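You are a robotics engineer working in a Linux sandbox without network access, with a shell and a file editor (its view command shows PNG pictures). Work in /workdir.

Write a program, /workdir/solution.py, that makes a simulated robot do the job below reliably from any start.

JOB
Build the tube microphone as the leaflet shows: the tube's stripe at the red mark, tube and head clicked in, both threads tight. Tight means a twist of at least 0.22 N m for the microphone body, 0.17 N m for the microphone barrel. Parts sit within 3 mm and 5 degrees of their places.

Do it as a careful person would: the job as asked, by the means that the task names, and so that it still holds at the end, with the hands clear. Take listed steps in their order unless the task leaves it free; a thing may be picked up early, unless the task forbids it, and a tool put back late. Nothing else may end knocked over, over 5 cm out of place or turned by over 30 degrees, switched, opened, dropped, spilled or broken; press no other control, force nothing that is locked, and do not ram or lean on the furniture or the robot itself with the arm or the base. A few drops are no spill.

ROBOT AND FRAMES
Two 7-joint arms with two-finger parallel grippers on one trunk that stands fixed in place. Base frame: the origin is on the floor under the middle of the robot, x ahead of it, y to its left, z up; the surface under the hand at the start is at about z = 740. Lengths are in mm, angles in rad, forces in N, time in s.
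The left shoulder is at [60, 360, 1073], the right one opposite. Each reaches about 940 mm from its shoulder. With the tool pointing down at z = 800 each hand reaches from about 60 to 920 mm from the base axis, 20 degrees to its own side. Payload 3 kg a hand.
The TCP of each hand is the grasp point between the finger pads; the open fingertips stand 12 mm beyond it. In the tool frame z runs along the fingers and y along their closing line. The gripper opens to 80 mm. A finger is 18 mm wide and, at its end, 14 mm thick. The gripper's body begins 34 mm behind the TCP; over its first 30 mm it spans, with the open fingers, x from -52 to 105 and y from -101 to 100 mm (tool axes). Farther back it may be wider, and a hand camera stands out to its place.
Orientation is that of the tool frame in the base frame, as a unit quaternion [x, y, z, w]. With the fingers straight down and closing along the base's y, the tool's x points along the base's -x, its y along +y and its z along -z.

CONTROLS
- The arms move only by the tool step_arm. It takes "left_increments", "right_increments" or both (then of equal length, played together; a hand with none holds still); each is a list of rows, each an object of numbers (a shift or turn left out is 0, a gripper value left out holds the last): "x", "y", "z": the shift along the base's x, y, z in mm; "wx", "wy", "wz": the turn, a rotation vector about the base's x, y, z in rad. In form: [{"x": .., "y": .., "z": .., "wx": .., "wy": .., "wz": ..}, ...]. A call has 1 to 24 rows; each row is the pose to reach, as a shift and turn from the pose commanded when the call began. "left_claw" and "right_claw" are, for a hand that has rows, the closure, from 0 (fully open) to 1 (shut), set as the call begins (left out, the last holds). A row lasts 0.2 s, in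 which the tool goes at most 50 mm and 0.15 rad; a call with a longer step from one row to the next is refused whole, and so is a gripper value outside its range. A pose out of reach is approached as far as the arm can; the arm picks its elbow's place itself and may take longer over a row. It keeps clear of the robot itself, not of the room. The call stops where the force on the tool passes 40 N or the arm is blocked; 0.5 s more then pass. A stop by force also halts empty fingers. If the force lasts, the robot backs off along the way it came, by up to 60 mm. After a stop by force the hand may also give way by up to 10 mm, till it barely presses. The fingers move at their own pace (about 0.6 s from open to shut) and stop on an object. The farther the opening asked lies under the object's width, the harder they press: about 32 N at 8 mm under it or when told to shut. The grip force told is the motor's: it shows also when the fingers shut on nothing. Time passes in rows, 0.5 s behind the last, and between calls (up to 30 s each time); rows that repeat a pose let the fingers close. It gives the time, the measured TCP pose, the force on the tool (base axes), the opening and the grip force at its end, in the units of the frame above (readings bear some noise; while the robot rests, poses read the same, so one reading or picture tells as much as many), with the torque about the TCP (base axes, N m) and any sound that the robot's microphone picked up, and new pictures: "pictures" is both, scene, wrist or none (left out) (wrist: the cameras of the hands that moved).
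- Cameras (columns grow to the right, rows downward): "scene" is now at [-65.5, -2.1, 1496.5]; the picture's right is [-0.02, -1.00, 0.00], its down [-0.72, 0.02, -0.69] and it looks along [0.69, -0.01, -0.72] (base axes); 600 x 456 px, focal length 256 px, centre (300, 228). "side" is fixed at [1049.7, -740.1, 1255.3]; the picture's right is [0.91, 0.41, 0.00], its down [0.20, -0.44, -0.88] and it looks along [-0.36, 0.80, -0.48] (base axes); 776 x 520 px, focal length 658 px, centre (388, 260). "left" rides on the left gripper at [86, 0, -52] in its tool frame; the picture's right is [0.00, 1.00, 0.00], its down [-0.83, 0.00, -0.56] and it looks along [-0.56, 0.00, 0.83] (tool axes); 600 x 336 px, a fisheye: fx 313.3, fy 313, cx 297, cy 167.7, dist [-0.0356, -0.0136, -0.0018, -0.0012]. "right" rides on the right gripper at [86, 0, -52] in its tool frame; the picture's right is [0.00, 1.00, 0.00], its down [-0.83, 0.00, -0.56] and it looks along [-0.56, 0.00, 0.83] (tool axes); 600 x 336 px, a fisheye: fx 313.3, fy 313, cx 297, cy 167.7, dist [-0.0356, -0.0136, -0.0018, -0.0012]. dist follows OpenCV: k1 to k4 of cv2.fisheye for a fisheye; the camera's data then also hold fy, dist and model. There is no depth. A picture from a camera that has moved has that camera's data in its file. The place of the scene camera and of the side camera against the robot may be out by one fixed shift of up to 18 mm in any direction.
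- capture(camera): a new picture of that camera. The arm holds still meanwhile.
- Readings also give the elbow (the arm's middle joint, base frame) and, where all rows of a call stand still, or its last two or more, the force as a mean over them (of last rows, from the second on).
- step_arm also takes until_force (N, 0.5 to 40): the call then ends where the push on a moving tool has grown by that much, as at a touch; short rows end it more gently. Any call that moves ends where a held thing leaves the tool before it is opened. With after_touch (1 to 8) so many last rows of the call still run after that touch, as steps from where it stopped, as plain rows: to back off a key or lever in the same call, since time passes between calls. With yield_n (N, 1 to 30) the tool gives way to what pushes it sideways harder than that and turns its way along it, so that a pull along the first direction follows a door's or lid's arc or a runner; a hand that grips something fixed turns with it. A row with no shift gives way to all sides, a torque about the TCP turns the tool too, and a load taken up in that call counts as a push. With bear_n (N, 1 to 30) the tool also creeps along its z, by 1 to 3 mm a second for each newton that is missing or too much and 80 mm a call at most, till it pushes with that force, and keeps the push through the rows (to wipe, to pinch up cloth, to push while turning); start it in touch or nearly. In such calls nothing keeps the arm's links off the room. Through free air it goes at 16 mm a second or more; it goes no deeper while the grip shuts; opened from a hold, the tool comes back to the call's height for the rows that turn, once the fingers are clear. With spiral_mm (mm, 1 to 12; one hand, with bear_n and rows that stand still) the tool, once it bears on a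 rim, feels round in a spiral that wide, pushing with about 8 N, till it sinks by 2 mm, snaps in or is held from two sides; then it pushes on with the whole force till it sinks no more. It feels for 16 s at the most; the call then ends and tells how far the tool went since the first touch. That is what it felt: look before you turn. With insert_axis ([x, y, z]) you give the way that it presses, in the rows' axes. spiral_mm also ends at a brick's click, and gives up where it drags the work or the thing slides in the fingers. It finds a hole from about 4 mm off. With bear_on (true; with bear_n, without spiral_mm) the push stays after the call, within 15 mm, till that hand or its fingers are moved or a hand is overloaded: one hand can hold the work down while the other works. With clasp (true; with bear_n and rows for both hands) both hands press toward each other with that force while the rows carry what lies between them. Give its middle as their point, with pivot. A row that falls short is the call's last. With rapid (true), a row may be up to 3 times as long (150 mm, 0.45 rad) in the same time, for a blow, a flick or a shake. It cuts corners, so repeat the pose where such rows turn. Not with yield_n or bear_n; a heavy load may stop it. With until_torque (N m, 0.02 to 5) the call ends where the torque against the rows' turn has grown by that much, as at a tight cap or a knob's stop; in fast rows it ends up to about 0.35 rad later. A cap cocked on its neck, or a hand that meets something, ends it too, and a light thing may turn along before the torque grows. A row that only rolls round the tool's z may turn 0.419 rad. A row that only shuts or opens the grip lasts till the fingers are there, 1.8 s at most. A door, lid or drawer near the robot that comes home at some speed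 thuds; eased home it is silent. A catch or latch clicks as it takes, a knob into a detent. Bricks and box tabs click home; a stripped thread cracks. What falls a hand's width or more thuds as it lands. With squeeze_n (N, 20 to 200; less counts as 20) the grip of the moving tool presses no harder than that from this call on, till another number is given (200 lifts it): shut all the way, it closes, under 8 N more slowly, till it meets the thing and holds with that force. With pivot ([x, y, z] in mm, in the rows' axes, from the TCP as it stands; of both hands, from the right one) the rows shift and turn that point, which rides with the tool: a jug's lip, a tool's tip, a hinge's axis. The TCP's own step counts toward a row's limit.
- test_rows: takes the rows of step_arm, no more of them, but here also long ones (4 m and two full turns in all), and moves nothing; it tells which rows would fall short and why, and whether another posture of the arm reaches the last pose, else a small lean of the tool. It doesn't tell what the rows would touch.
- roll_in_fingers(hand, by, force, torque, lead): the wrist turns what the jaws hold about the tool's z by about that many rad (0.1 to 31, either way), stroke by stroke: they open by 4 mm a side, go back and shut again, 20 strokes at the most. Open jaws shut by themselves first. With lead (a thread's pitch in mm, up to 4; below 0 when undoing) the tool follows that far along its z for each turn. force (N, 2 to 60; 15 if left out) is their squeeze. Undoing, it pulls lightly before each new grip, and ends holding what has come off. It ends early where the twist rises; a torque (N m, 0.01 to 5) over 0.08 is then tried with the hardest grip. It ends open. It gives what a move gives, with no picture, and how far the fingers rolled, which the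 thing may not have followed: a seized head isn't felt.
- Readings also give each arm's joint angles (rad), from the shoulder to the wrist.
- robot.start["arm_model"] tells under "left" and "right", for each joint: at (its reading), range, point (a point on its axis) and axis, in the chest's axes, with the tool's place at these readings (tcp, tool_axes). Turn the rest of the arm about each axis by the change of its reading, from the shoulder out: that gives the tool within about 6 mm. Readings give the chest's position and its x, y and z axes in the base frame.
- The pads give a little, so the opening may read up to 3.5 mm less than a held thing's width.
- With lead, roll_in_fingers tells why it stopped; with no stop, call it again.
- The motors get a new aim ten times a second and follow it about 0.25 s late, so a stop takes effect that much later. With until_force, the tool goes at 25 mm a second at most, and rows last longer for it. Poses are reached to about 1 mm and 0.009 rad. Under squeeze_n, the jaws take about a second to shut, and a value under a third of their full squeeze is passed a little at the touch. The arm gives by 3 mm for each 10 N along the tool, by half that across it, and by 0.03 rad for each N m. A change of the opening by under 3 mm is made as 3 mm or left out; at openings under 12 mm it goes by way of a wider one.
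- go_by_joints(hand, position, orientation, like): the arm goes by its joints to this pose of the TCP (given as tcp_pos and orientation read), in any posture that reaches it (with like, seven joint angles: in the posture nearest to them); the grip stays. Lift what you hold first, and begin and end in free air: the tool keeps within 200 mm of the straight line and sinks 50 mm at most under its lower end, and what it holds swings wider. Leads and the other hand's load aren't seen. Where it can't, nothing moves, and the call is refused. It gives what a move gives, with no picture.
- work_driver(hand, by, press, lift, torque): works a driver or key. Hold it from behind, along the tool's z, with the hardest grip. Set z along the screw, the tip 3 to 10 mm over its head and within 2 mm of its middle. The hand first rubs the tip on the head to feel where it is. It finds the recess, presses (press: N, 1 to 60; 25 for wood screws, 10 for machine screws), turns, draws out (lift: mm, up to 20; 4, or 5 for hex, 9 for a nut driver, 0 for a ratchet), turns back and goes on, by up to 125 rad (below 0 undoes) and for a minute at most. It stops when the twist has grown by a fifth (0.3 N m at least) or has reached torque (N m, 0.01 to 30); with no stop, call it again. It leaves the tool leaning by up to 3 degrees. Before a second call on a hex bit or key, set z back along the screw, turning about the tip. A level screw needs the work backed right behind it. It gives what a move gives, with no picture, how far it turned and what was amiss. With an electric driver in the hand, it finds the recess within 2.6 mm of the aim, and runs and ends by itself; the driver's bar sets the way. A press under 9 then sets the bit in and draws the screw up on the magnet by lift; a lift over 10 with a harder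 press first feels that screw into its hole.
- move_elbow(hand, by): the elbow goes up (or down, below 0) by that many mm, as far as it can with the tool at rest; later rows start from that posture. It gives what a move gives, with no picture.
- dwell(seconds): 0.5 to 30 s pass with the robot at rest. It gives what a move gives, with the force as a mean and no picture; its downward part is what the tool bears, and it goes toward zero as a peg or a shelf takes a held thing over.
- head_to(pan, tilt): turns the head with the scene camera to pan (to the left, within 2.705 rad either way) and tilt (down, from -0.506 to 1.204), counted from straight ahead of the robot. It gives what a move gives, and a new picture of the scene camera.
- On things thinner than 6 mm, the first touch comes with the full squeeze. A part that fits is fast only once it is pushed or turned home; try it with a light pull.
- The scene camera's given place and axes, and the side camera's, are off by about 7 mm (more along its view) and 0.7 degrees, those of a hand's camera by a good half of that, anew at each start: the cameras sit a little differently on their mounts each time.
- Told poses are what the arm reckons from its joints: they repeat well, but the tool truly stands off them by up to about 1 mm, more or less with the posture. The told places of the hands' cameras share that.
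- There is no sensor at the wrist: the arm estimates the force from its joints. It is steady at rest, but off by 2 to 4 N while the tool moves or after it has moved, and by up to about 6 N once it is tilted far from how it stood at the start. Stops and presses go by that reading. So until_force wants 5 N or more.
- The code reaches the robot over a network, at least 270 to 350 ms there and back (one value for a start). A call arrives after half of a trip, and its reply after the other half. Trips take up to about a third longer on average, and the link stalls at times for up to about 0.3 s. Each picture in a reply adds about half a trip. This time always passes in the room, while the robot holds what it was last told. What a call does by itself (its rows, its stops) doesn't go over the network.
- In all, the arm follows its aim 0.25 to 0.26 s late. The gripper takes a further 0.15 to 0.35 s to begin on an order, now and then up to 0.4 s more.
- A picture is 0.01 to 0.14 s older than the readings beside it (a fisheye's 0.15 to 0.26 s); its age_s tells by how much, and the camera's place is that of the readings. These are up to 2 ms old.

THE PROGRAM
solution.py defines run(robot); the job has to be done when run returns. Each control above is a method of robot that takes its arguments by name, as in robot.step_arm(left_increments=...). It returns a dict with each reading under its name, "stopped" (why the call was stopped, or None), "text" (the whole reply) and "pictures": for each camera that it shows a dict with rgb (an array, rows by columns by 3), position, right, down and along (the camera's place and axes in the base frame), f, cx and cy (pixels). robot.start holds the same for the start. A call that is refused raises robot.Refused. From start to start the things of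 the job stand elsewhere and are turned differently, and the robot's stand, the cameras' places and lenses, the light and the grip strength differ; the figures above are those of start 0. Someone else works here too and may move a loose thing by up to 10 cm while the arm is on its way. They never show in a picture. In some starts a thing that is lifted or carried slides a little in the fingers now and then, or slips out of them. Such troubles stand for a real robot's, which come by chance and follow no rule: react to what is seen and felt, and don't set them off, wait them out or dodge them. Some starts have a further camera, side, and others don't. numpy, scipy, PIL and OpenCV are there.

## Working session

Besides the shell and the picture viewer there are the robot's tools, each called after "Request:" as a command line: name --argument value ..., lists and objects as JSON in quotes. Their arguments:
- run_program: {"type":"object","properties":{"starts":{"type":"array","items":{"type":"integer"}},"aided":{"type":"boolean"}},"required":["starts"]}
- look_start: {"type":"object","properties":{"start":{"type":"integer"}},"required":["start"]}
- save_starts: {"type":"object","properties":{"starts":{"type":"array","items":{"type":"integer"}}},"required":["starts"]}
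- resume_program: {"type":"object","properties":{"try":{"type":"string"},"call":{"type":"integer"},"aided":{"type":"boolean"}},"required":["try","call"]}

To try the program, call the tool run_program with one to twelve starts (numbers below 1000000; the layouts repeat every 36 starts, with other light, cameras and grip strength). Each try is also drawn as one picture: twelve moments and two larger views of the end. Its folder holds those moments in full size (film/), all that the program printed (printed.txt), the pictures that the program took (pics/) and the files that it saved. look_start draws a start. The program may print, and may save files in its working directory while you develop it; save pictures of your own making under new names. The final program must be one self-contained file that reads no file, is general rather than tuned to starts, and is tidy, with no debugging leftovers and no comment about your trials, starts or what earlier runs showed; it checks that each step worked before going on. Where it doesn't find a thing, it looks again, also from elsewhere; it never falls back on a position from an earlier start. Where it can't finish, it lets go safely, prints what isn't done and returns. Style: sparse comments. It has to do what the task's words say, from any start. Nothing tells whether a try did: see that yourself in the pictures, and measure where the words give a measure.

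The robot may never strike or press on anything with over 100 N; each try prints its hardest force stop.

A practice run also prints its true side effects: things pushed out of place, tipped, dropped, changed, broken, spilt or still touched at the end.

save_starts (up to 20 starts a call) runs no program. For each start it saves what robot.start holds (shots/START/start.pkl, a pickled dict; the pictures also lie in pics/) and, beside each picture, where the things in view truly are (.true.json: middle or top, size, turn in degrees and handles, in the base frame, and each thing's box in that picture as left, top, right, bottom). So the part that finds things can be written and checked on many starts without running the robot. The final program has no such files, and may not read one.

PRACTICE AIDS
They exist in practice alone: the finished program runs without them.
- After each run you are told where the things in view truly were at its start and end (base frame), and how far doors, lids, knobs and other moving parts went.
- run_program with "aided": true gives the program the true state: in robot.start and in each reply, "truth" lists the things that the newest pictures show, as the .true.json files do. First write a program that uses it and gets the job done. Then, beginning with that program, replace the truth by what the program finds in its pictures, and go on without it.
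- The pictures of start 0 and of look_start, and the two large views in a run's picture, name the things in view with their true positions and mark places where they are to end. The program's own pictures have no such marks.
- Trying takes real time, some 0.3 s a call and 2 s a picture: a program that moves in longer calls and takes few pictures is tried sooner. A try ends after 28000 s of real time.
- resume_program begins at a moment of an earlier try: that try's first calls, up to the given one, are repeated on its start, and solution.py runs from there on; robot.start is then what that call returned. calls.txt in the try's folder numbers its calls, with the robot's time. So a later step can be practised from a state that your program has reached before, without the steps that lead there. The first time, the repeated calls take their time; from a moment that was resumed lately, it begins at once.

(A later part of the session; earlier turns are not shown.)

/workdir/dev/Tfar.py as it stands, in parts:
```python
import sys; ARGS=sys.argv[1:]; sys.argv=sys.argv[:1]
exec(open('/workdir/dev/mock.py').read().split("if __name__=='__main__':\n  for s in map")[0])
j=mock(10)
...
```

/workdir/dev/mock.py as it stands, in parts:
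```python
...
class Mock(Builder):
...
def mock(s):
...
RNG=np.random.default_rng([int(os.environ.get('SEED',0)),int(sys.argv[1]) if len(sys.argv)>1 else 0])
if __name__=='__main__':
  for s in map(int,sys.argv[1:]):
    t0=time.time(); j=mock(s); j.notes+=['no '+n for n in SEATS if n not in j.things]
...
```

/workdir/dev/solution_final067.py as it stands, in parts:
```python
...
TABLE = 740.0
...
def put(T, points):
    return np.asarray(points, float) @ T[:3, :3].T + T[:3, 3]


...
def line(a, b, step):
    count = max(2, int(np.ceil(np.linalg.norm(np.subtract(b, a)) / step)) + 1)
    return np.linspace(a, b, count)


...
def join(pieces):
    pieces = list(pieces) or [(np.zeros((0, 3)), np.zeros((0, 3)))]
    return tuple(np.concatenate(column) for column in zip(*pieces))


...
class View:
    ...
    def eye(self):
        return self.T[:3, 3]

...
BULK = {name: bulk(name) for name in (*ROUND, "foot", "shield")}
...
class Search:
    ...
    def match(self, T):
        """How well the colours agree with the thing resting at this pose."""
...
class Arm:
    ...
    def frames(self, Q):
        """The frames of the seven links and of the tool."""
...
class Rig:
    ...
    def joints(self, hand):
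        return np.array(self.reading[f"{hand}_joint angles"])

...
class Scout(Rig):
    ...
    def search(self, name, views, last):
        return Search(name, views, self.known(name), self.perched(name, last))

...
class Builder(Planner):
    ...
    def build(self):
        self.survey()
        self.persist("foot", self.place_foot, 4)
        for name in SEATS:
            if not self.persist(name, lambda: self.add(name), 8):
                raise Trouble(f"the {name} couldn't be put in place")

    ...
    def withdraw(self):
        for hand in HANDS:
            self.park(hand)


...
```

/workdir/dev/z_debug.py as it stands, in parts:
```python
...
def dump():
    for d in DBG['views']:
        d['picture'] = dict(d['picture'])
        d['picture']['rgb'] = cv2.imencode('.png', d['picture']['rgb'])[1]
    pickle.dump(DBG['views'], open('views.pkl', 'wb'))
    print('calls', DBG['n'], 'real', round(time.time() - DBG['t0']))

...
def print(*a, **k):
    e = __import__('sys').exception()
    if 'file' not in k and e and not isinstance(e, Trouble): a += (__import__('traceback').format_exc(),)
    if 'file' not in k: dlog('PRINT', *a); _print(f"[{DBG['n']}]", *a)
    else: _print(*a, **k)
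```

View /workdir/runs/070_start399/film.png

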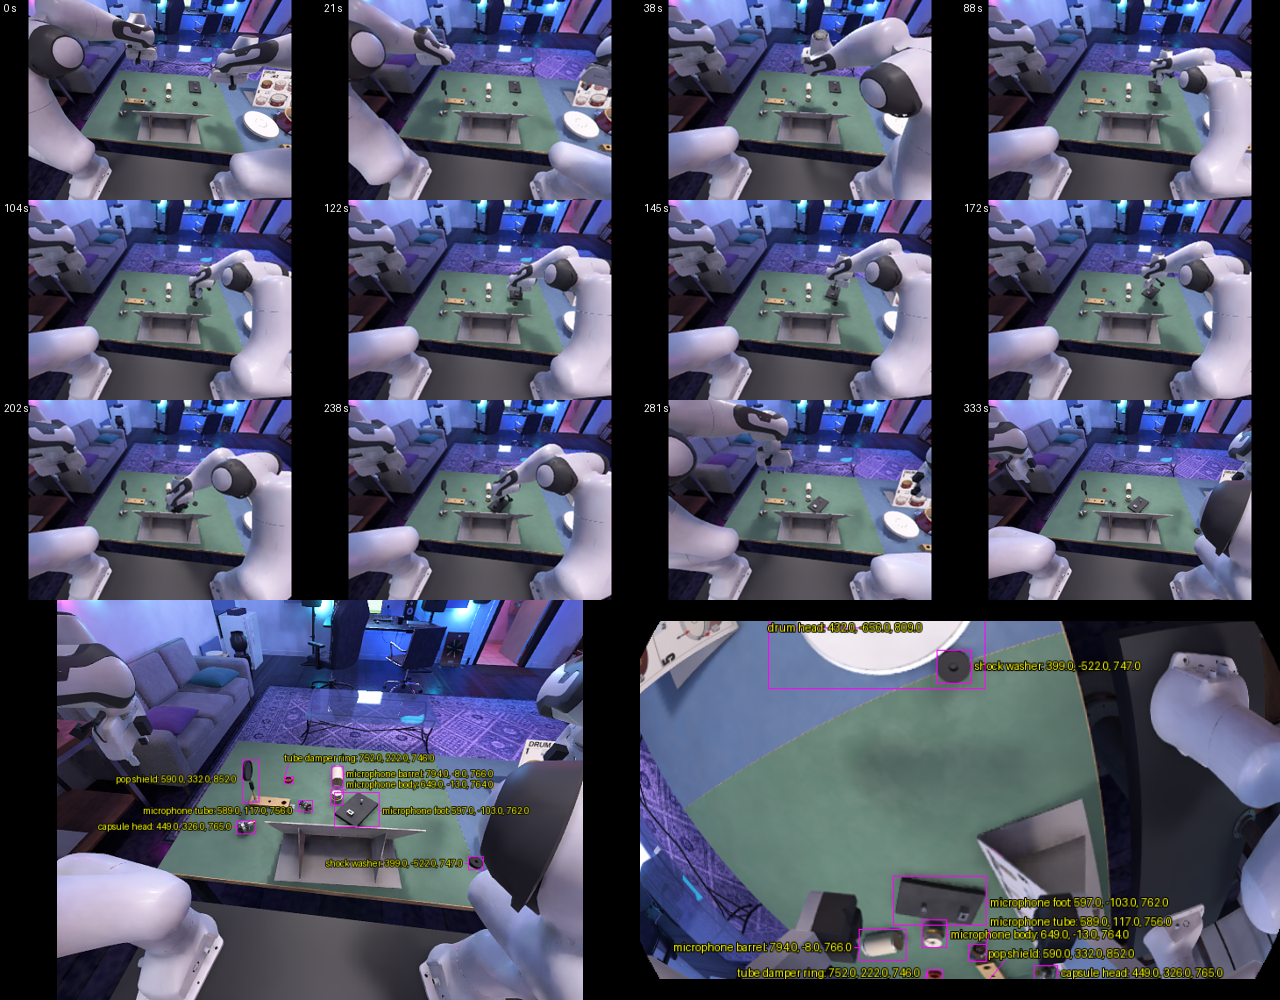

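```bash
cd /workdir/dev; grep -E "^\[(3[4-7][0-9]|38[0-2])\]" ../runs/070_start391/log.txt | grep -v " choose " | sed -E 's/ M \[[^]]*\]//; s/ +/ /g' | cut -c1-240; cd ../runs; for k in "washer doesn't go on" "no room to set" "no hand can take" "shield has slipped" "isn't to be seen"; do echo "== $k"; grep -l "$k" 0[3-7]*/printed.txt | sed 's/.printed.txt//' | tr '\n' ' '; echo; done
```

```text
[340] t775 step_arm left [0. 0. 0. 0. 0. 0.] {'left_claw': 0.0} -> [701.4 -79.2 836.4] F [2.2 1.4 0.4] w 79.9 0.1 
[341] t777 step_arm left [27.36 49.71 56.39 0. 0. 0. ] {} -> [728.7 -29.7 893.4] F [ 1.6 0. -0.7] w 79.9 0.0 
[341] hand_over left 
[342] t777 capture right {} -> [690. -99.7 856.1] F [-0.1 1.7 1.1] w 49.0 31.2 
[342] fit head seek_held 0.81 at [ 689.64 -100.58 856.46] moved [ 0.29 -0.05 -1.73] [ 0. -0. -0.]
[342] check_load right head at [-0.29 -0.05 -0.73] z [ 0. 0. -1.] TRUE head [694.0, -92.0, 848.0] yaw -93.0 tilt 49 z [802.0, 895.0]
[343] t781 go_by_joints right {} -> [689.9 -99. 856.1] F [0.4 1.4 0.1] w 49.0 31.2 
[344] t781 capture left {} -> [728.6 -29.2 892.9] F [ 2.5 0.5 -0.4] w 79.9 0.1 
[344] fit head held_in 0.78 at [690.16 -98.42 856.51] moved [-0.18 0.82 1.17] [ 0. -0.13 0. ]
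[344] fit head held_in 0.78 at [690.16 -98.42 856.51] moved [-0.18 0.82 1.17] [ 0. -0.13 0. ]
[345] t784 go_by_joints left {} -> [705.9 141.2 989.5] F [ 1.5 -0.1 -0.8] w 79.9 0.2 
[346] t787 go_by_joints left {} -> [ 602.3 375.9 1085.1] F [ 1.6 0.9 -1.6] w 79.9 0.1 
[347] t789 go_by_joints left {} -> [ 399.7 519.6 1130.3] F [ 2.6 1.1 -0.8] w 79.9 0.0 
[348] t790 go_by_joints right {} -> [689.9 -99.1 905.9] F [-0.6 1.6 -0.9] w 48.6 30.6 
[349] t792 go_by_joints right {} -> [635.3 -15.5 859. ] F [ 0.4 -1.5 -0.5] w 48.6 30.7 
[350] t795 go_by_joints right {} -> [ 570.8 67.3 1029.7] F [-0.8 -0.3 -0.7] w 48.6 30.6 
[351] t796 go_by_joints right {} -> [571. 67.9 980.3] F [-0.8 0.6 -1.2] w 48.6 31.2 
[352] t796 capture right {} -> [571. 67.9 980.3] F [-0.8 0.6 -1.2] w 48.6 31.2 
[352] fit head seek_held 0.87 at [570.52 67.7 981.11] moved [ 0.44 -0. -0.44] [0. 0. 0.]
[352] check_load right head at [-0.72 -0.05 -1.17] z [ 0. 0. -1.] TRUE head [570.0, 68.0, 968.0] yaw -157.0 tilt 0 z [933.0, 1004.0]
[352] fit group <lambda> 0.73 at [570.82 38.22 739.83] moved [-0.08 -1.25 -0.17] [0. 0. 0.33]
[352] sight_work [570.82 38.22 739.83] hd -86 tilt 0 TRUE foot [571.0, 38.0, 762.0] yaw -87.0 tilt 0 z [740.0, 785.0]
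[353] t798 step_arm right [ -1.25 0.49 -18.66 -0. -0. 0.01] {} -> [569.4 67.6 960.9] F [-0.4 -0.5 -0.5] w 48.6 30.8 
[354] t798 capture right {} -> [569.4 67.6 960.9] F [-0.4 -0.5 -0.5] w 48.6 30.8 
[354] fit head seek_held 0.82 at [568.84 67.54 962.35] moved [-0.06 -0.01 0.04] [ 0. 0. -0.]
[354] check_load right head at [-0.67 -0.06 -1.13] z [ 0. 0. -1.] TRUE head [569.0, 67.0, 950.0] yaw -156.0 tilt 0 z [914.0, 985.0]
[354] fit group <lambda> 0.71 at [571.08 38.38 739.87] moved [-0.15 0.27 -0.13] [0. 0. 0.01]
[354] sight_work [571.08 38.38 739.87] hd -86 tilt 0 TRUE foot [571.0, 38.0, 762.0] yaw -87.0 tilt 0 z [740.0, 785.0]
[355] t801 step_arm right [ 0.68 0.81 -6.86 -0. -0. 0. ] {} -> [570.1 69. 954. ] F [-1.5 -1.1 0.2] w 48.6 30.8 
[356] t801 capture right {} -> [570.1 69. 954. ] F [-1.5 -1.1 0.2] w 48.6 30.8 
[356] fit head seek_held 0.83 at [569.53 68.94 955.37] moved [ 0.18 0.02 -0.16] [0. 0. 0.]
[356] check_load right head at [-0.85 -0.04 -1.29] z [ 0. 0. -1.] TRUE head [569.0, 69.0, 943.0] yaw -156.0 tilt 0 z [907.0, 978.0]
[356] fit group <lambda> 0.73 at [571.12 38.49 739.85] moved [-0.1 0.04 -0.15] [0. 0. 0.06]
[356] sight_work [571.12 38.49 739.85] hd -86 tilt 0 TRUE foot [571.0, 38.0, 762.0] yaw -87.0 tilt 0 z [740.0, 785.0]
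[357] t803 step_arm right [-0.01 -0.48 0.11 0.01 0. 0. ] {} -> [570.1 68.8 953.8] F [-2.3 -1.1 0.1] w 48.6 30.9 
[358] t805 step_arm right [ 0. 0. -17. 0. 0. 0.] {'until_force': 7} -> [570.3 68.4 944.5] F [-0.6 -1.3 -1.6] w 48.6 30.8 stopped in row 6 (right hand): the force on the tool changed by as much as was asked; 
[358] height right head 5.4
[358] height right head 5.4
[358] height right head 5.4
[358] height right head 5.4
[359] t810 step_arm right [ 0. 0. -15.2 0. 0. 0. ] {'until_force': 24} -> [570.6 68.8 938.8] F [-4.4 -5.2 17.5] w 48.6 30.7 heard: snap
[360] t812 step_arm right [0. 0. 0. 0. 0. 0.] {'right_claw': 0.19} -> [570.5 68.7 938.8] F [ 0.1 -1.2 1.7] w 64.6 0.0 
[361] t814 step_arm right [ 0.01 -0.24 60. 0. 0. 0. ] {} -> [570.3 68.4 988.9] F [-1.8 -0.3 0.3] w 64.6 0.0 
[362] t814 capture right {} -> [570.3 68.4 988.9] F [-1.8 -0.3 0.3] w 64.6 0.0 
[362] fit group <lambda> 0.73 at [570.87 38.6 739.85] moved [-0.13 -0.24 -0.15] [-0. 0. -0.11]
[362] sight_work [570.87 38.6 739.85] hd -86 tilt 0 TRUE foot [571.0, 38.0, 762.0] yaw -87.0 tilt 0 z [740.0, 785.0]
[362] fit head <genexpr> 0.95 at [570.15 68.66 939.48] moved [ 0.82 0.09 -1. ] [-0.03 0.35 -0. ]
[362] fit head <genexpr> 0.75 at [569.64 68.65 940.58] moved [ 0.31 0.07 -3.89] [0.07 0.11 0. ]
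[362] fit head <genexpr> 0.37 at [570.1 68.65 950.28] moved [0.77 0.08 1.81] [0.03 0.08 0. ]
[362] stands_at head -1.0 TRUE head [570.0, 68.0, 928.0] yaw -156.0 tilt 1 z [892.0, 963.0]
[362] DONE head True TRUE head [570.0, 68.0, 928.0] yaw -156.0 tilt 1 z [892.0, 963.0]
[362] CHECKPOINT shield
[363] t818 go_by_joints right {} -> [ 586.4 -292.4 1098.3] F [-1. 0.2 0.3] w 64.6 0.0 
[364] t820 go_by_joints right {} -> [ 399.8 -520.1 1129.8] F [-0.8 0.4 1.5] w 64.6 0.0 
[365] t822 step_arm left [0. 0. 0. 0. 0. 0.] {'left_claw': 0.68} -> [ 400.3 519.3 1129.8] F [ 0.7 0. -1.1] w 26.2 0.1 
[366] t824 go_by_joints left {} -> [ 592.1 431.5 1033.5] F [ 0.9 1.7 -0.5] w 26.2 0.0 
[367] t824 capture left {} -> [ 592.1 431.5 1033.5] F [ 0.9 1.7 -0.5] w 26.2 0.0 
[367] fit shield sight 0.75 at [591.5 431.95 742.02] moved [-0.26 -0.19 -0. ] [-0.09 -0.01 -0. ]
[368] t825 step_arm left [-1.39 0.82 -0.1 0. -0. 0. ] {} -> [ 590.9 432.1 1034. ] F [ 2.1 1.5 -1.5] w 26.2 0.0 
[369] t827 step_arm left [ -0.02 -0.04 -40. 0. 0. 0. ] {} -> [590.9 432.2 994.2] F [ 1.6 0.1 -0.1] w 26.2 0.1 
[370] t827 capture left {} -> [590.9 432.2 994.2] F [ 1.6 0.1 -0.1] w 26.2 0.1 
[370] fit shield sight 0.88 at [591.47 431.56 742.03] moved [-0.04 -0.39 0.01] [-0.02 -0.02 -0.14]
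[371] t828 step_arm left [ 0.23 -0.02 -0.01 -0. 0.01 -0. ] {} -> [591.1 432.3 993.8] F [ 1.7 -0.6 -0.6] w 26.2 0.1 
[372] t829 step_arm left [0. 0. 0. 0. 0. 0.] {} -> [591. 432.3 993.8] F [ 1.5 -0.6 -0.6] w 26.2 0.2 
[373] t831 step_arm left [ -0. -0.02 -15. 0. 0. 0. ] {} -> [590.9 432.2 978.8] F [ 0.8 -1.7 0.1] w 26.2 0.0 
[374] t833 step_arm left [ -0. -0.03 -25. 0. 0. 0. ] {'until_force': 12} -> [591.1 432.4 953.9] F [0.2 0.3 0.9] w 26.2 0.1 
[375] t835 step_arm left [0. 0. 0. 0. 0. 0.] {'left_claw': 1.0} -> [591.2 432.5 953.6] F [0.3 0.2 0.8] w 9.9 31.2 
[376] t836 step_arm left [ 0. 0. 25. 0. 0. 0.] {} -> [590.7 432.1 979. ] F [ 0.6 1. -1.9] w 9.5 31.1 
[377] t838 go_by_joints left {} -> [ 590.6 431.4 1179. ] F [ 0.2 0.3 -1.6] w 9.5 31.2 
[378] t840 go_by_joints left {} -> [ 535.5 621.8 1380.3] F [-2. 1.9 0.9] w 0.0 23.1 heard: thud stopped (left hand): the held thing left the tool; 
[378] PRINT Trouble with the shield: the shield has slipped out of the fingers.
[379] t842 go_by_joints left {} -> [ 596.7 511.8 1125.5] F [ 1.2 1.2 -0.4] w 0.0 23.1 
[380] t844 go_by_joints left {} -> [547.3 400.2 997.6] F [ 2.8 0.5 -0.9] w 0.0 22.9 
[381] t847 go_by_joints left {} -> [ 490.5 334.7 1080.1] F [ 2.4 1.1 -2. ] w 0.0 23.2 
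[382] t847 capture left {} -> [ 490.5 334.7 1080.1] F [ 2.4 1.1 -2. ] w 0.0 23.2 
== washer doesn't go on
038_start200 046_start298 047_start309 064_start377 069_start399 070_start399 
== no room to set
038_start195 070_start399 
== no hand can take
038_start204 038_start212 040_start240 040_start248 041_start259 041_start269 043_start232 044_start285 046_start291 048_start303 055_start322 060_start360 060_start364 062_start344 062_start346 063_start347 063_start349 064_start370 064_start374 065_start370 067_start384 069_start391 
== shield has slipped
041_start259 046_start294 064_start371 070_start391 
== isn't to be seen
070_start391 
```

View /workdir/runs/070_start391/film.png

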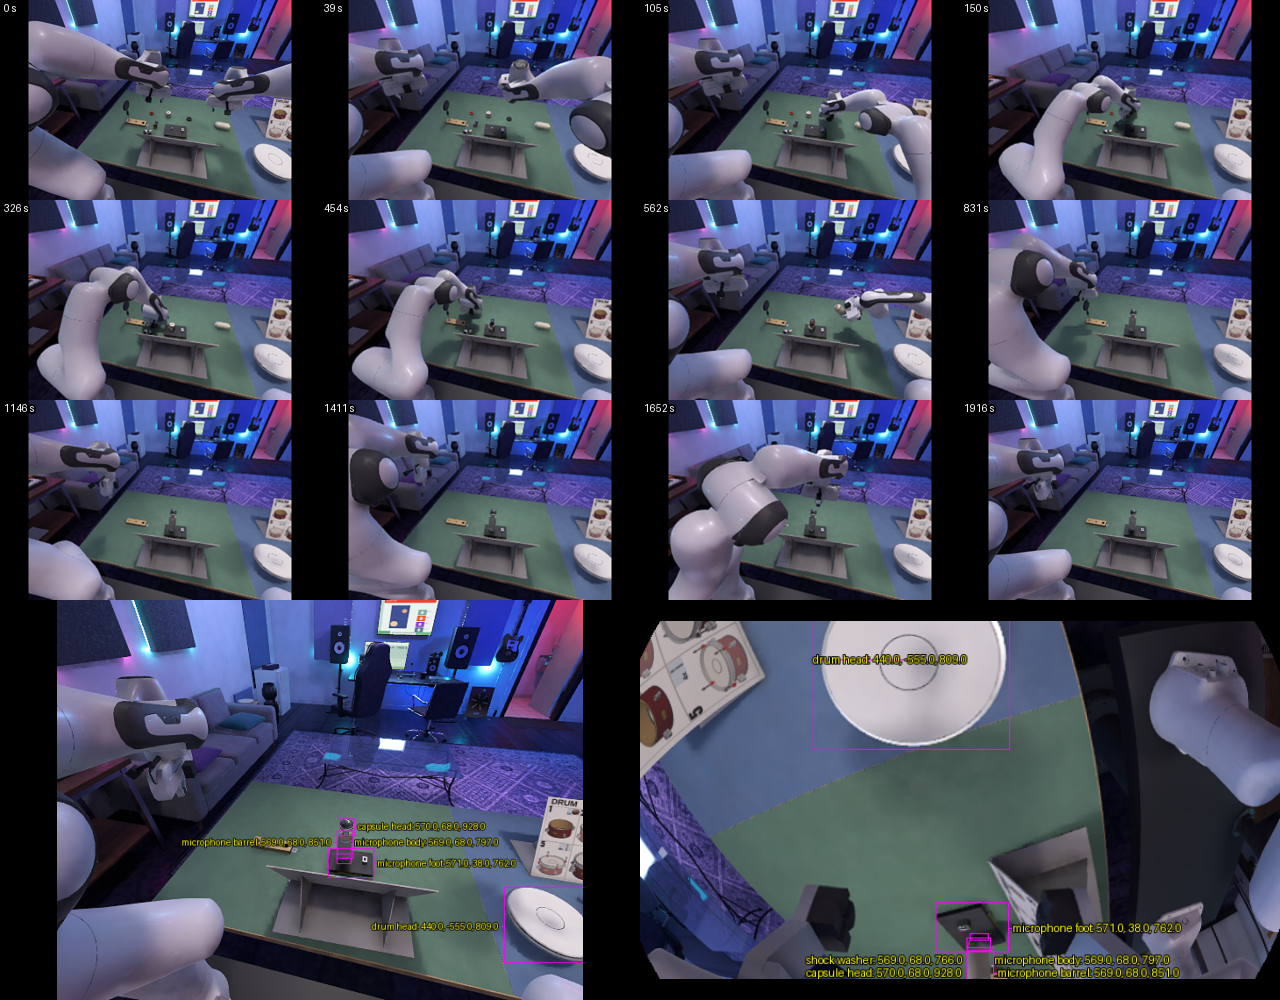

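```bash
cd /workdir/dev; cat dv.py; cat f_arm.py; ls ../runs/069_start391/pics | head -8; ls ../runs/070_start391; cat Tway2.py | head -60
```

```text
import sys,glob,pickle,json,os
sys.path.insert(0,'/workdir/dev')
from mont import *
from truth import truth,start
for _f in sorted(glob.glob('/workdir/dev/[a-y]_*.py')): exec(compile(open(_f).read(),_f,'exec'))
np.set_printoptions(precision=2,suppress=True,linewidth=170)
def draw(v,things,s=3,box=None,gamma=0.6,others=()):
    im=(255*(v.picture['rgb'][...,::-1]/255)**gamma).astype('uint8')
    uvs=[v.project(put(T,visible_outline(v,sh,T,others)[0])) for T,sh in things]
    if box is None: x0,y0,x1,y1=0,0,*v.size
    elif isinstance(box,int):
        c=v.project(things[0][0][:3,3]) if not len(uvs[0]) else (uvs[0].min(0)+uvs[0].max(0))/2
        x0=int(np.clip(c[0]-box/2,0,v.size[0]-box)); y0=int(np.clip(c[1]-box/2,0,v.size[1]-box)); x1,y1=x0+box,y0+box
    else: x0,y0,x1,y1=box
    im=cv2.resize(im[y0:y1,x0:x1],None,fx=s,fy=s,interpolation=cv2.INTER_CUBIC)
    for uv in uvs:
        for u in uv: cv2.circle(im,tuple(int(k) for k in ((u-(x0,y0)+.5)*s-.5)*16),12,(0,255,255),-1,cv2.LINE_AA,4)
    return im
from scipy.optimize import minimize
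d2r=np.radians
def survey_views(start_no):
    f=sorted(glob.glob(f'/workdir/runs/*start{start_no}/survey.pkl'))[-1]
    V={'left':[],'right':[],'scene':[]}
    for h,p,o in pickle.load(open(f,'rb')):
        v=View(p); v.hand=h
        if h!='scene': v.tool=v.told@inv(CAMERA); v.blockers=[(v.tool,hand_solid(o))]; v.opening=o
        V[h].append(v)
    return V
def tpose(t,dyaw=0): return shift(t['centre'][0],t['centre'][1],740)@spin(Z,d2r(t['yaw']+dyaw))
def edge_score(shape,T,views,w=0.6):
    s=[]
    for v in views:
        p,n=visible_outline(v,shape,T)
        if len(p):
            uv=v.project(put(T,p)); s.append(np.sqrt(np.minimum(contrast(sample(v.logs,uv+w*n)-sample(v.logs,uv-w*n)),0.3)))
    return np.concatenate(s).mean() if s else 0
def tune(make,params,items,span=2.0,rounds=2,keys=None):
    """items: [[T,views,freedom]]"""
    params=dict(params)
    for r in range(rounds):
        for k in keys or params:
            xs=params[k]+np.linspace(-span,span,13)
            sc=np.array([np.mean([edge_score(make(**{**params,k:x}),T,vs) for T,vs,_ in items]) for x in xs])
            i=int(np.clip(sc.argmax(),1,11)); den=sc[i-1]+sc[i+1]-2*sc[i]
            params[k]=round(float(xs[i]+np.clip((sc[i-1]-sc[i+1])/(2*den-1e-12),-1,1)*(xs[1]-xs[0])),2)
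        for it in items: it[0]=fit(make(**params),it[0],it[1],it[2])[0]
        span*=0.5
    return params
def triang(obs):
    """obs: [(view,(u,v))]"""
    from scipy.optimize import least_squares
    r=least_squares(lambda p:np.concatenate([v.project(p)-uv for v,uv in obs]),obs[0][0].eye+200*obs[0][0].T[:3,2]); return r.x,abs(r.fun).max()
NAMES={'foot':'microphone foot','washer':'shock washer','ring':'tube damper ring','body':'microphone body','tube':'microphone tube','barrel':'microphone barrel','head':'capsule head','shield':'pop shield','leaflet':'leaflet'}
FLAT=[20,20,1e-3,1e-5,1e-5,1]
def close_views(s):
    f=sorted(glob.glob(f'/workdir/runs/*start{s}/close.pkl'))[-1]; out=[]
    for n,h,p,o,t in pickle.load(open(f,'rb')):
        v=View(p); v.hand=h; v.tool=v.told@inv(CAMERA); v.blockers=[(v.tool,hand_solid(o))]; v.opening=o; v.part={b:a for a,b in NAMES.items()}[n]; v.t=t; out.append(v)
    return out
def lie(x,y,z,heading,tilt): return shift(x,y,z)@spin(Z,heading)@spin(Y,tilt)
def true_poses(s,V):
    t=full_truth(s); P={}
    for n in('foot','washer','ring','leaflet'):
        if NAMES[n] in t: P[n]=tpose(t[NAMES[n]])
    P['body']=tpose(t[NAMES['body']],-90); P['shield']=tpose(t[NAMES['shield']])@shift(z=2); P['rack']=P['shield']@shift(-62,0,-2)@spin(Z,np.pi)
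    for n,mid,dy in(('tube',22,-61),('barrel',52,180),('head',-11,180)):
        k=t[NAMES[n]]; hs=[d2r(k['yaw']+dy)] if k['tilt'] in(90,96) else np.arange(0,6.28,.1)
        c=[lie(*k['centre'],h,d2r(k['tilt']))@shift(z=-mid) for h in hs]
        P[n]=max(c,key=lambda T:edge_score(SHAPES[n],T,V,1.)) if len(c)>1 else c[0]
    return P
def full_truth(s):
    t=dict(truth(s%36))
    if glob.glob(f'/workdir/runs/*start{s}/close.pkl'):
        for k,x in pickle.load(open(sorted(glob.glob(f'/workdir/runs/*start{s}/close.pkl'))[-1],'rb'))[0][4].items(): t.setdefault(k,x)
    return t

# ---------------------------------------------------------------- the arms

LINKS = np.array([(0, 0, 0), (0, 0, 0), (0, 0, 316), (82.5, 0, 0), (-82.5, 0, 384), (0, 0, 0), (-88, 0, 107)])
CAMERA = pose((86.3, 0, -51.3), turn(Y * -0.597) @ turn(Z * np.pi / 2))
DOWN = spin(Y, np.pi)
STRETCH = 0.55  # the elbow is straight a little under this angle

# Balls (link, x, y, z, radius) that cover the right arm with room to spare; the left one is its mirror image.
ARM_BALLS = np.array([
    (2, 0, 0, -150, 80), (2, 30, 0, -50, 85), (3, 0, 35, 0, 78), (3, 0, -35, 0, 78), (3, -82, 0, 85, 78),
    (4, 0, 0, -230, 74), (4, 0, 45, -170, 68), (4, 0, 80, -115, 55), (4, 0, 80, -60, 58), (4, 0, 75, 0, 68),
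    (5, 0, 0, 0, 64), (5, -44, 0, 0, 60), (5, -88, 0, -45, 56), (5, -88, 0, 0, 56), (5, -88, 0, 45, 55),
    (6, 0, 0, -28, 54), (6, 0, 62, -26, 40), (6, 0, -62, -26, 40)])


def lattice(xs, ys, zs, radius):
    return np.array([(x, y, z, radius) for x in xs for y in ys for z in zs], float)


PALM_BALLS = np.vstack([
    lattice((-20, 0, 20), np.linspace(-94, 94, 11), (-42,), 9),
    lattice((-14, 14), np.linspace(-86, 86, 7), (-64, -88), 19),
    lattice((-47,), (-13, 13), (-41, -67), 6),
    lattice((80, 96), (-9, 9), (-52, -72), 10), lattice((55,), (0,), (-80,), 12)])
OUTER_BALLS = np.vstack([lattice((0,), np.linspace(-80, 80, 5), (-66,), 32), [(88, 0, -64, 24), (-32, 0, -56, 22)]])
FINGER = np.vstack([lattice((-6, 6), (3, 11), (9, -3), 3), lattice((-4, 4), (14,), (-15,), 7),
                    lattice((-4, 4), (19,), (-27,), 8)])


def hand_balls(opening):
    finger = FINGER + (0, opening / 2, 0, 0)
    return np.vstack([PALM_BALLS, finger, finger * (1, -1, 1, 1)])


def hand_solid(opening):
    half = opening / 2
    fingers = [Box((-11, 11), sorted((s * (half - 1), s * (half + thick))), zs)
               for s in (-1, 1) for thick, zs in ((16, (-12, 14)), (28, (-36, -10)))]
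    return Group(Box((-30, 30), (-102, 102), (-100, -34)), *fingers)


class Arm:
    """Kinematics, for many postures at once."""

    def __init__(self, name, start):
        model = start["arm_model"][name]
        self.name, self.side = name, 1 if name == "left" else -1
        self.shoulder = np.add(start["chest position"], model["point"][0])
        self.low, self.high = np.array(model["range"]).T
        self.low[3], self.middle = STRETCH, (self.low[6] + self.high[6]) / 2
        self.axes = np.array([-self.side * Z, Y] * 3 + [-self.side * Z])

    def frames(self, Q):
        """The frames of the seven links and of the tool."""
        Q = np.reshape(Q, (-1, 7))
        steps = np.tile(np.eye(4), (len(Q), 8, 1, 1))
        steps[:, :7, :3, :3] = turn((Q[..., None] * self.axes).reshape(-1, 3)).reshape(-1, 7, 3, 3)
        steps[:, :, :3, 3] = np.vstack([self.shoulder, LINKS[1:], 100 * Z])
        for k in range(1, 8):
            steps[:, k] = steps[:, k - 1] @ steps[:, k]
        return steps

    def tool(self, q):
        return self.frames(q)[0, 7]

    def solve(self, goals, Q, rounds):
        """Moves the postures to the goals by least joint motion, as the robot does. Also tells which got there."""
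        Q = np.array(Q, float).reshape(-1, 7)
        goals = np.broadcast_to(goals, (len(Q), 4, 4))
        todo = np.arange(len(Q))
        for _ in range(rounds + 1):
            F = self.frames(Q[todo])
            tip = F[:, 7, :3, 3]
            error = np.c_[(goals[todo, :3, 3] - tip) / 300, rotvec(goals[todo, :3, :3] @ F[:, 7, :3, :3].mT)]
            off = np.linalg.norm(error, axis=1) > 1e-3
            todo, F, tip, error = todo[off], F[off], tip[off], error[off]
            if not len(todo):
                break
            axes = np.einsum("nkij,kj->nki", F[:, :7, :3, :3], self.axes)
            JT = np.concatenate([np.cross(axes, tip[:, None] - F[:, :7, :3, 3]) / 300, axes], 2)
            step = (JT @ np.linalg.solve(JT.mT @ JT + 3e-4 * np.eye(6), error[..., None]))[..., 0]
            Q[todo] += step / np.maximum(1, abs(step).max(1, keepdims=True) / 0.5)
            Q[:, :6] = np.clip(Q[:, :6], self.low[:6], self.high[:6])
        reached = np.ones(len(Q), bool)
        reached[todo] = False
        return Q, reached

    def postures(self, goals):
        """Postures with the elbow up, out and in that reach the goals, and the goal that each reaches."""
        swings = np.array([0.0, 0.6, 1.1, 1.5, -0.5, -0.9])
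        offset = goals[:, :3, 3] - 207 * goals[:, :3, 2] - self.shoulder
        near = np.flatnonzero(np.linalg.norm(offset, axis=1) < 810)
        index, swing = np.repeat(near, len(swings)), np.tile(swings, len(near))
        if not len(index):
            return np.zeros((0, 7)), index
        Q = np.tile([0, 0.4, 0, 2.0, 0, 0.9, 0], (len(index), 1))
        Q[:, 0] = -self.side * bearing(offset[index].T) - 0.75 * swing
        Q[:, 1:6] += np.c_[0.6 * swing ** 2, swing, 0 * swing, -swing, 0.3 * swing ** 2]
        twist = self.frames(Q)[:, 7, :3, :3].mT @ goals[index, :3, :3]
        Q[:, 6] = -self.side * np.arctan2(twist[:, 1, 0] - twist[:, 0, 1], twist[:, 0, 0] + twist[:, 1, 1])
        Q, reached = self.solve(goals[index], Q, 20)
        Q[:, 6] = self.middle + wrap(Q[:, 6] - self.middle)
        return Q[reached], index[reached]

    def ease(self, Q):
        return np.minimum(Q - self.low, self.high - Q).min(-1)

    def balls(self, Q, in_hand):
        """Centres and radii of the arm's balls, followed by the ones given in the tool frame."""
        F = self.frames(Q)
        link = F[:, ARM_BALLS[:, 0].astype(int)]
        local = ARM_BALLS[:, 1:4] * (1, -self.side, 1)
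        arm = np.einsum("nkij,kj->nki", link[..., :3, :3], local) + link[..., :3, 3]
        hand = in_hand[:, :3] @ F[:, 7, :3, :3].mT + F[:, 7, None, :3, 3]
        return np.concatenate([arm, hand], 1), np.r_[ARM_BALLS[:, 4], in_hand[:, 3]]

000_left.json
000_left.png
000_right.json
000_right.png
000_scene.json
000_scene.png
000_side.json
000_side.png
calls.txt
cp_107_tube.pkl
cp_178_ring.pkl
cp_217_barrel.pkl
cp_29_foot.pkl
cp_29_washer.pkl
cp_308_head.pkl
cp_362_shield.pkl
cp_58_body.pkl
film
film.png
log.txt
pics
printed.txt
solution.py
views.pkl
exec(open('/workdir/dev/Tway.py').read().split("if __name__")[0])
for seed in range(6):
    j.random=np.random.default_rng(seed); t=time.time()
    ch=j.lifts('left',q,room); print([(int(arm.tool(c)[2,3]),int(room(c)[0])) for c in ch],round(time.time()-t,1))
    goal=j.plan('left',[[shift(400,520,1130)@spin(Z,.4)@DOWN]],32,j.held['left'])[1][0]
    try: print(len(j.route('left',goal)))
    except Trouble as e: print(e)
```

```bash
cd /workdir/dev; cp -r /workdir/dev/[a-k]_*.py /tmp/ 2>/dev/null; nproc; cat all.sh; cat > Tcarry.py <<'E'
import sys; ARGS=sys.argv[1:]; sys.argv=sys.argv[:1]
exec(open('/workdir/dev/mock.py').read().split("if __name__=='__main__':\n  for s in map")[0])
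_route=Mock.route
def route(self,hand,goal):
    t=time.time(); stops=_route(self,hand,goal); t=time.time()-t
    if hand in self.held:
        name,grip=self.held[hand]; Q=np.vstack([line(a,b,0.05) for a,b in zip([self.joints(hand),*stops],stops)])
        P=self.arms[hand].frames(Q)[:,7]@grip; p=put(np.eye(4),P[:,:3,3]); low=(P[:,2,:3]@BULK[name][:,:3].T+P[:,2,3:]).min(1)-TABLE
        L=np.linalg.norm(np.diff(p,axis=0),axis=1).sum()
        self.stats.append((name,sys._getframe(2).f_code.co_name,low.max(),low[[0,-1]].max(),abs(p[:,1]).max(),abs(p[[0,-1],1]).max(),p[:,0].min(),p[:,0].max(),L,np.linalg.norm(p[0]-p[-1]),len(stops),t))
    return stops
Mock.route=route
for s in map(int,ARGS):
    t0=time.time(); j=mock(s); j.stats=[]
    try: j.build(); j.withdraw()
    except Exception: j.notes.append(traceback.format_exc(-3))
    pickle.dump(j.stats,open(f'/tmp/carry{s}.pkl','wb'))
    print(f'{s:2d}',round(time.time()-t0),j.ncalls,[n for n in j.notes if '!!' in n or 'Trace' in n or 'short' in n],' | '.join(f"{n}/{w} h{h:.0f}({h0:.0f}) y{y:.0f}({y0:.0f}) x{a:.0f}-{b:.0f} L{L:.0f}({d:.0f})" for n,w,h,h0,y,y0,a,b,L,d,k,t in j.stats if h>h0+130 or y>max(y0,380)+40 or L>2*d+300),flush=True)
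E
time ./all.sh Tcarry.py
```

```text
2
#!/bin/bash
# all.sh script [starts...]
f=$1; shift; L=("$@"); [ ${#L[@]} = 0 ] && L=($(seq 0 35))
printf '%s\n' "${L[@]}" | OMP_NUM_THREADS=1 OPENBLAS_NUM_THREADS=1 xargs -P2 -n2 python3 $f | sort -n -s
 0 17 280 [] barrel/meet h206(56) y332(332) x562-647 L562(194) | barrel/set_on h324(174) y154(154) x570-734 L627(245)
 1 16 275 [] tube/set_on h372(110) y204(176) x643-763 L926(220) | barrel/meet h206(56) y188(184) x555-640 L497(76) | head/meet h237(87) y204(199) x630-793 L778(402)
 2 10 240 [] tube/meet h233(83) y113(113) x625-696 L661(100) | barrel/meet h206(56) y243(243) x663-755 L539(203) | head/meet h237(87) y242(242) x703-755 L657(256)
 3 23 296 [] barrel/meet h206(56) y156(154) x722-755 L505(144) | barrel/set_on h324(174) y158(154) x621-750 L460(169) | head/meet h337(87) y367(335) x410-705 L923(348)
 4 52 343 [] head/meet h387(87) y378(358) x495-602 L1679(367) | head/set_on h390(194) y48(40) x570-753 L683(202) | shield/set_on h229(73) y433(432) x590-703 L787(483)
 5 11 251 [] tube/meet h283(83) y307(307) x522-585 L714(188) | head/put_down h325(70) y487(453) x620-731 L921(519)
 6 11 231 [] barrel/meet h206(56) y255(254) x420-521 L531(117) | head/meet h238(87) y149(148) x461-520 L578(84) | shield/set_on h389(73) y382(382) x522-721 L1155(541)
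 7 10 229 [] head/meet h337(87) y375(362) x630-713 L820(177)
 8 10 230 [] head/meet h237(87) y481(480) x621-696 L809(490) | shield/set_on h416(73) y586(582) x367-720 L1203(549)
 9 18 273 [] tube/meet h233(83) y183(181) x570-796 L625(277) | barrel/meet h256(56) y278(278) x513-618 L879(227) | head/meet h287(87) y302(302) x690-790 L915(511) | shield/set_on h250(73) y332(332) x590-676 L776(405)
10 10 246 [] head/meet h327(128) y365(344) x524-641 L1130(565)
11 11 235 [] 
12 14 267 [] tube/meet h233(83) y174(172) x468-531 L535(70) | head/put_down h270(68) y268(268) x570-604 L634(271)
13 11 225 [] barrel/meet h206(56) y240(239) x469-545 L562(93) | shield/set_on h409(73) y508(432) x571-673 L1211(510)
14 10 235 [] barrel/meet h206(56) y162(154) x570-825 L588(256)
15 35 346 [] barrel/meet h206(56) y155(154) x553-621 L506(131) | head/put_down h271(68) y467(432) x550-636 L820(434) | head/set_on h345(194) y281(281) x630-822 L675(288)
16 39 319 [] head/meet h188(88) y101(101) x536-592 L450(73) | shield/set_on h388(73) y354(350) x690-883 L1104(491)
17 10 252 [] tube/meet h227(83) y177(176) x591-661 L746(338) | shield/set_on h657(73) y370(332) x590-734 L1432(405)
18 17 253 [] tube/meet h405(83) y254(207) x510-843 L1177(341) | barrel/meet h206(56) y277(277) x484-592 L563(147) | head/meet h238(87) y264(264) x510-698 L643(256)
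19 19 275 [] tube/meet h233(83) y214(214) x512-579 L632(102)
20 18 302 [] tube/set_on h260(110) y127(127) x570-765 L757(315) | head/put_down h220(70) y415(415) x590-782 L730(459)
21 30 284 [] head/meet h337(87) y227(227) x570-782 L1005(477) | shield/set_on h552(73) y332(332) x386-670 L1545(439)
22 13 262 [] tube/meet h382(83) y234(228) x643-785 L954(327) | barrel/set_on h324(174) y61(54) x532-690 L504(190) | head/put_down h268(68) y387(346) x672-760 L1029(498) | head/meet h237(87) y150(150) x654-696 L540(165) | head/set_on h344(194) y36(29) x532-690 L504(200)
23 9 250 [] head/set_on h328(194) y101(101) x630-773 L583(232)
24 51 289 [] tube/meet h183(83) y49(45) x600-649 L430(56)
25 11 257 [] tube/meet h233(83) y268(268) x510-700 L621(240) | barrel/meet h206(56) y155(154) x570-688 L517(136) | head/put_down h220(70) y315(315) x680-907 L704(379)
26 26 283 [] tube/meet h283(83) y242(242) x529-585 L655(125) | head/meet h287(87) y448(446) x630-753 L1032(659)
27 12 242 [] tube/meet h233(83) y186(185) x467-530 L545(79) | barrel/meet h206(56) y155(154) x566-600 L564(233) | barrel/set_on h324(174) y155(154) x416-571 L543(190)
28 10 233 [] tube/meet h233(83) y128(127) x563-579 L603(223)
29 14 265 [] tube/meet h233(83) y272(258) x422-579 L753(203) | barrel/meet h206(56) y172(158) x510-677 L563(166)
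30 22 298 [] tube/meet h282(83) y289(270) x470-710 L897(307) | tube/set_on h307(110) y154(76) x689-758 L902(155) | barrel/meet h206(56) y183(178) x570-691 L525(122) | head/put_down h332(70) y347(347) x482-652 L994(454)
31 18 252 [] tube/meet h233(83) y209(209) x579-696 L571(219) | head/meet h278(87) y248(248) x514-635 L977(467) | shield/set_on h235(73) y434(432) x577-639 L853(485)
32 18 328 [] tube/put_down h277(67) y216(196) x433-652 L767(411) | barrel/meet h256(56) y345(345) x619-761 L842(227) | head/put_down h218(68) y260(260) x647-681 L685(412) | shield/set_on h222(73) y332(332) x590-723 L582(340)
33 10 235 [] head/meet h427(127) y429(429) x570-772 L1589(644)
34 13 245 [] tube/meet h233(83) y127(127) x510-743 L701(300) | barrel/meet h206(56) y185(177) x498-604 L546(96) | head/meet h337(87) y347(347) x602-644 L1166(552)
35 18 266 [] barrel/meet h206(56) y155(154) x548-606 L493(62) | head/meet h288(88) y272(272) x570-657 L913(200)
real	5m45.694s
user	10m47.067s
sys	0m6.386s
```

```bash
cd /workdir/runs; python3 - <<'E'
import glob,re,os
for f in sorted(glob.glob('0[3-7]*/log.txt')):
    L=open(f).read().split('\n'); d=os.path.dirname(f)
    ok='is built' in open(d+'/printed.txt').read()
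    for i,l in enumerate(L):
        m=re.search(r'PRINT Trouble with the (\w+): the (\w+) has slipped',l)
        if m:
            calls=[x for x in L[:i] if re.match(r'\[\d+\] t\d+ (go_by|step_arm)',x)][-2:]
            ps=[re.search(r'-> \[([^]]*)\]',c).group(1).split() for c in calls]
            kind=re.match(r'\[\d+\] t\d+ (\w+)',calls[-1]).group(1)
            print(d,m.group(2),kind[:4],[round(float(x)) for x in ps[0]],'->',[round(float(x)) for x in ps[1]],'thud' in calls[-1],'OK' if ok else 'FAIL')
E
echo; for d in 0[4-7]*; do [ -f $d/printed.txt ] && ! grep -q "is built" $d/printed.txt && echo $d $(grep -E "Trouble|Stopped" $d/printed.txt | sed -E 's/^\[[0-9]+\] //; s/Trouble with //' | uniq -c | tr -s ' ' | tr '\n' ';' | cut -c1-260); done
```

```text
032_start153 foot step [637, 6, 838] -> [639, 8, 841] False FAIL
038_start192 body step [358, 128, 759] -> [358, 128, 784] False OK
038_start192 head go_b [606, -268, 791] -> [588, -268, 834] False OK
038_start192 head go_b [400, 520, 1130] -> [665, 94, 861] False OK
038_start204 washer go_b [825, -336, 828] -> [771, -187, 829] False FAIL
038_start206 head step [609, -122, 765] -> [609, -121, 789] False OK
040_start220 head go_b [400, 520, 1130] -> [668, -61, 827] False OK
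040_start220 head go_b [587, -212, 781] -> [586, -213, 831] False OK
040_start220 head go_b [701, -144, 782] -> [703, -143, 834] False OK
040_start220 head go_b [569, -179, 893] -> [569, -100, 860] False OK
040_start225 body go_b [542, -41, 785] -> [543, -41, 833] False OK
040_start246 body step [533, 94, 760] -> [533, 94, 785] False OK
041_start259 head go_b [401, 520, 1130] -> [690, 172, 840] False FAIL
041_start259 shield go_b [590, 432, 979] -> [590, 432, 1030] False FAIL
043_start284 tube step [654, -141, 756] -> [654, -141, 782] False OK
043_start285 body go_b [806, 123, 784] -> [806, 124, 838] False FAIL
044_start285 body step [807, -6, 768] -> [806, -6, 793] False FAIL
046_start291 body go_b [652, -15, 835] -> [626, -128, 835] False OK
046_start291 ring go_b [752, 222, 828] -> [681, -35, 888] True OK
046_start291 head go_b [574, 256, 1004] -> [700, 122, 1036] True OK
046_start293 barrel go_b [659, 69, 791] -> [658, 70, 841] False OK
046_start294 head go_b [487, -155, 889] -> [450, -155, 814] False OK
046_start294 shield go_b [644, 152, 1055] -> [603, 153, 1146] True OK
046_start298 ring go_b [789, 343, 777] -> [809, 344, 822] False OK
046_start299 ring step [417, -282, 753] -> [417, -282, 776] False OK
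055_start313 body step [650, 113, 760] -> [651, 113, 786] False OK
057_start303 body step [664, -224, 785] -> [665, -224, 811] False OK
057_start327 body go_b [650, -13, 786] -> [650, -14, 837] False OK
057_start329 tube go_b [550, -299, 782] -> [553, -299, 904] False OK
057_start329 barrel go_b [630, 72, 822] -> [639, 72, 887] False OK
057_start5 barrel go_b [659, 69, 791] -> [659, 68, 841] False OK
059_start351 body go_b [444, 295, 785] -> [443, 296, 837] False OK
059_start352 ring step [534, 89, 754] -> [534, 89, 779] False OK
059_start352 ring step [533, 89, 754] -> [532, 89, 779] False OK
062_start364 body step [782, -122, 784] -> [783, -121, 784] False FAIL
068_start383 barrel step [618, -219, 766] -> [618, -221, 798] False OK
068_start389 tube go_b [417, -239, 782] -> [418, -241, 874] False OK
070_start391 shield go_b [591, 431, 1179] -> [536, 622, 1380] True FAIL

040_start232 8 the tube: the right arm fell short.; 1 Stopped: the tube couldn't be put in place.;
040_start240 1 the foot: the foot isn't where it was.; 8 the ring: no hand can take the ring.; 1 Stopped: the ring couldn't be put in place.;
040_start248 1 the body: the body isn't where it was.; 7 the body: no hand can take the body.; 1 Stopped: the body couldn't be put in place.;
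041_start259 1 the ring: the ring doesn't sit in its place.; 1 the head: the fingers didn't get hold of the head.; 1 the head: the head has slipped out of the fingers.; 1 the shield: the shield has slipped out of the fingers.; 6 the shield: the shield isn't where it was.;
041_start269 1 the washer: the washer isn't where it was.; 7 the washer: no hand can take the washer.; 1 Stopped: the washer couldn't be put in place.;
042_start259
043_start232 2 the barrel: the right arm fell short.; 1 the barrel: the barrel isn't where it was.; 5 the barrel: no hand can take the barrel.; 1 Stopped: the barrel couldn't be put in place.;
043_start285 1 the body: the body has slipped out of the fingers.; 7 the body: the body isn't where it was.; 1 Stopped: the body couldn't be put in place.;
044_start285 1 the body: the body has slipped out of the fingers.; 1 the body: no hand can take the body.;
045_start232
047_start303 1 the foot: stopped in row 3 (left hand): the force on the tool passed its limit at 40 N (the readings are from after the stop); the commanded pose is now the measured one.; 8 the tube: there is no clear way for the left arm.; 1 Stopped: the tube couldn't be
049_start300
050_start303
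051_start300
052_start300
053_start300
054_start300
055_start322 1 the washer: the washer doesn't sit in its place.; 2 the washer: no hand can take the washer.; 1 the washer: the fingers didn't get hold of the foot.; 4 the washer: no hand can take the washer.; 1 Stopped: the washer couldn't be put in place.;
055_start339 1 the foot: stopped in row 3 (left hand): the force on the tool passed its limit at 40 N (the readings are from after the stop); the commanded pose is now the measured one.; 1 the washer: the washer isn't where it was.; 3 the washer: the foot isn't where it w
058_start336 2 the head: the head doesn't click in.; 6 the head: the fingers didn't get hold of the head.; 1 Stopped: the head couldn't be put in place.; 1 Stopped: the fingers didn't get hold of the head.;
060_start360 1 the body: the body has slipped out of the fingers.; 7 the body: no hand can take the body.; 1 Stopped: the body couldn't be put in place.;
060_start364 1 the body: the body has slipped out of the fingers.; 2 the body: the body isn't where it was.; 1 the body: no hand can take the body.; 4 the body: the body isn't where it was.; 1 Stopped: the body couldn't be put in place.;
062_start344 1 the tube: no pick.; 1 the tube: the tube isn't where it was.; 3 the washer: no hand can take the washer.;
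062_start345 1 the head: the fingers didn't get hold of the head.;
062_start346 3 the washer: no hand can take the washer.; 2 the tube: no pick.;
062_start364 1 the body: the right arm can't get there.; 1 the body: 'body'. Traceback (most recent call last):; 1 the barrel: the body has slipped out of the fingers.; 1 the barrel: 'body'. Traceback (most recent call last):; 1 the washer: the right arm can't get there.;
063_start344 1 the foot: stopped in row 3 (left hand): the force on the tool passed its limit at 40 N (the readings are from after the stop); the commanded pose is now the measured one.; 1 the foot: the foot isn't where it was.; 1 the tube: no pick.; 1 the body: not taken
063_start347 2 the body: the body isn't where it was.; 1 the body: not taken.; 1 the tube: the left arm can't get there.; 1 the barrel: the barrel isn't where it was.; 3 the washer: no hand can take the washer.;
063_start348 1 the foot: stopped in row 3 (right hand): the force on the tool passed its limit at 40 N (the readings are from after the stop); the commanded pose is now the measured one.; 1 the ring: the fingers didn't get hold of the ring.;
063_start349 3 the tube: no hand can take the tube.; 1 the body: the body isn't where it was.; 2 the washer: the washer isn't where it was.;
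064_start370 8 the washer: no hand can take the washer.; 1 Stopped: the washer couldn't be put in place.;
065_start370 8 the washer: no hand can take the washer.; 1 Stopped: the washer couldn't be put in place.;
066_start348
066_start375
066_start376
069_start391 1 the body: the body has slipped out of the fingers.; 7 the body: no hand can take the body.; 1 Stopped: the body couldn't be put in place.;
070_start391 1 the ring: the ring doesn't sit in its place.; 1 the shield: the shield has slipped out of the fingers.; 7 the shield: the shield isn't to be seen.; 1 Stopped: the shield couldn't be put in place.;
070_start399 2 the washer: the washer doesn't go on.; 6 the washer: there is no room to set the washer down.; 1 Stopped: the washer couldn't be put in place.; 1 Stopped: there is no room to set the washer down.;
```

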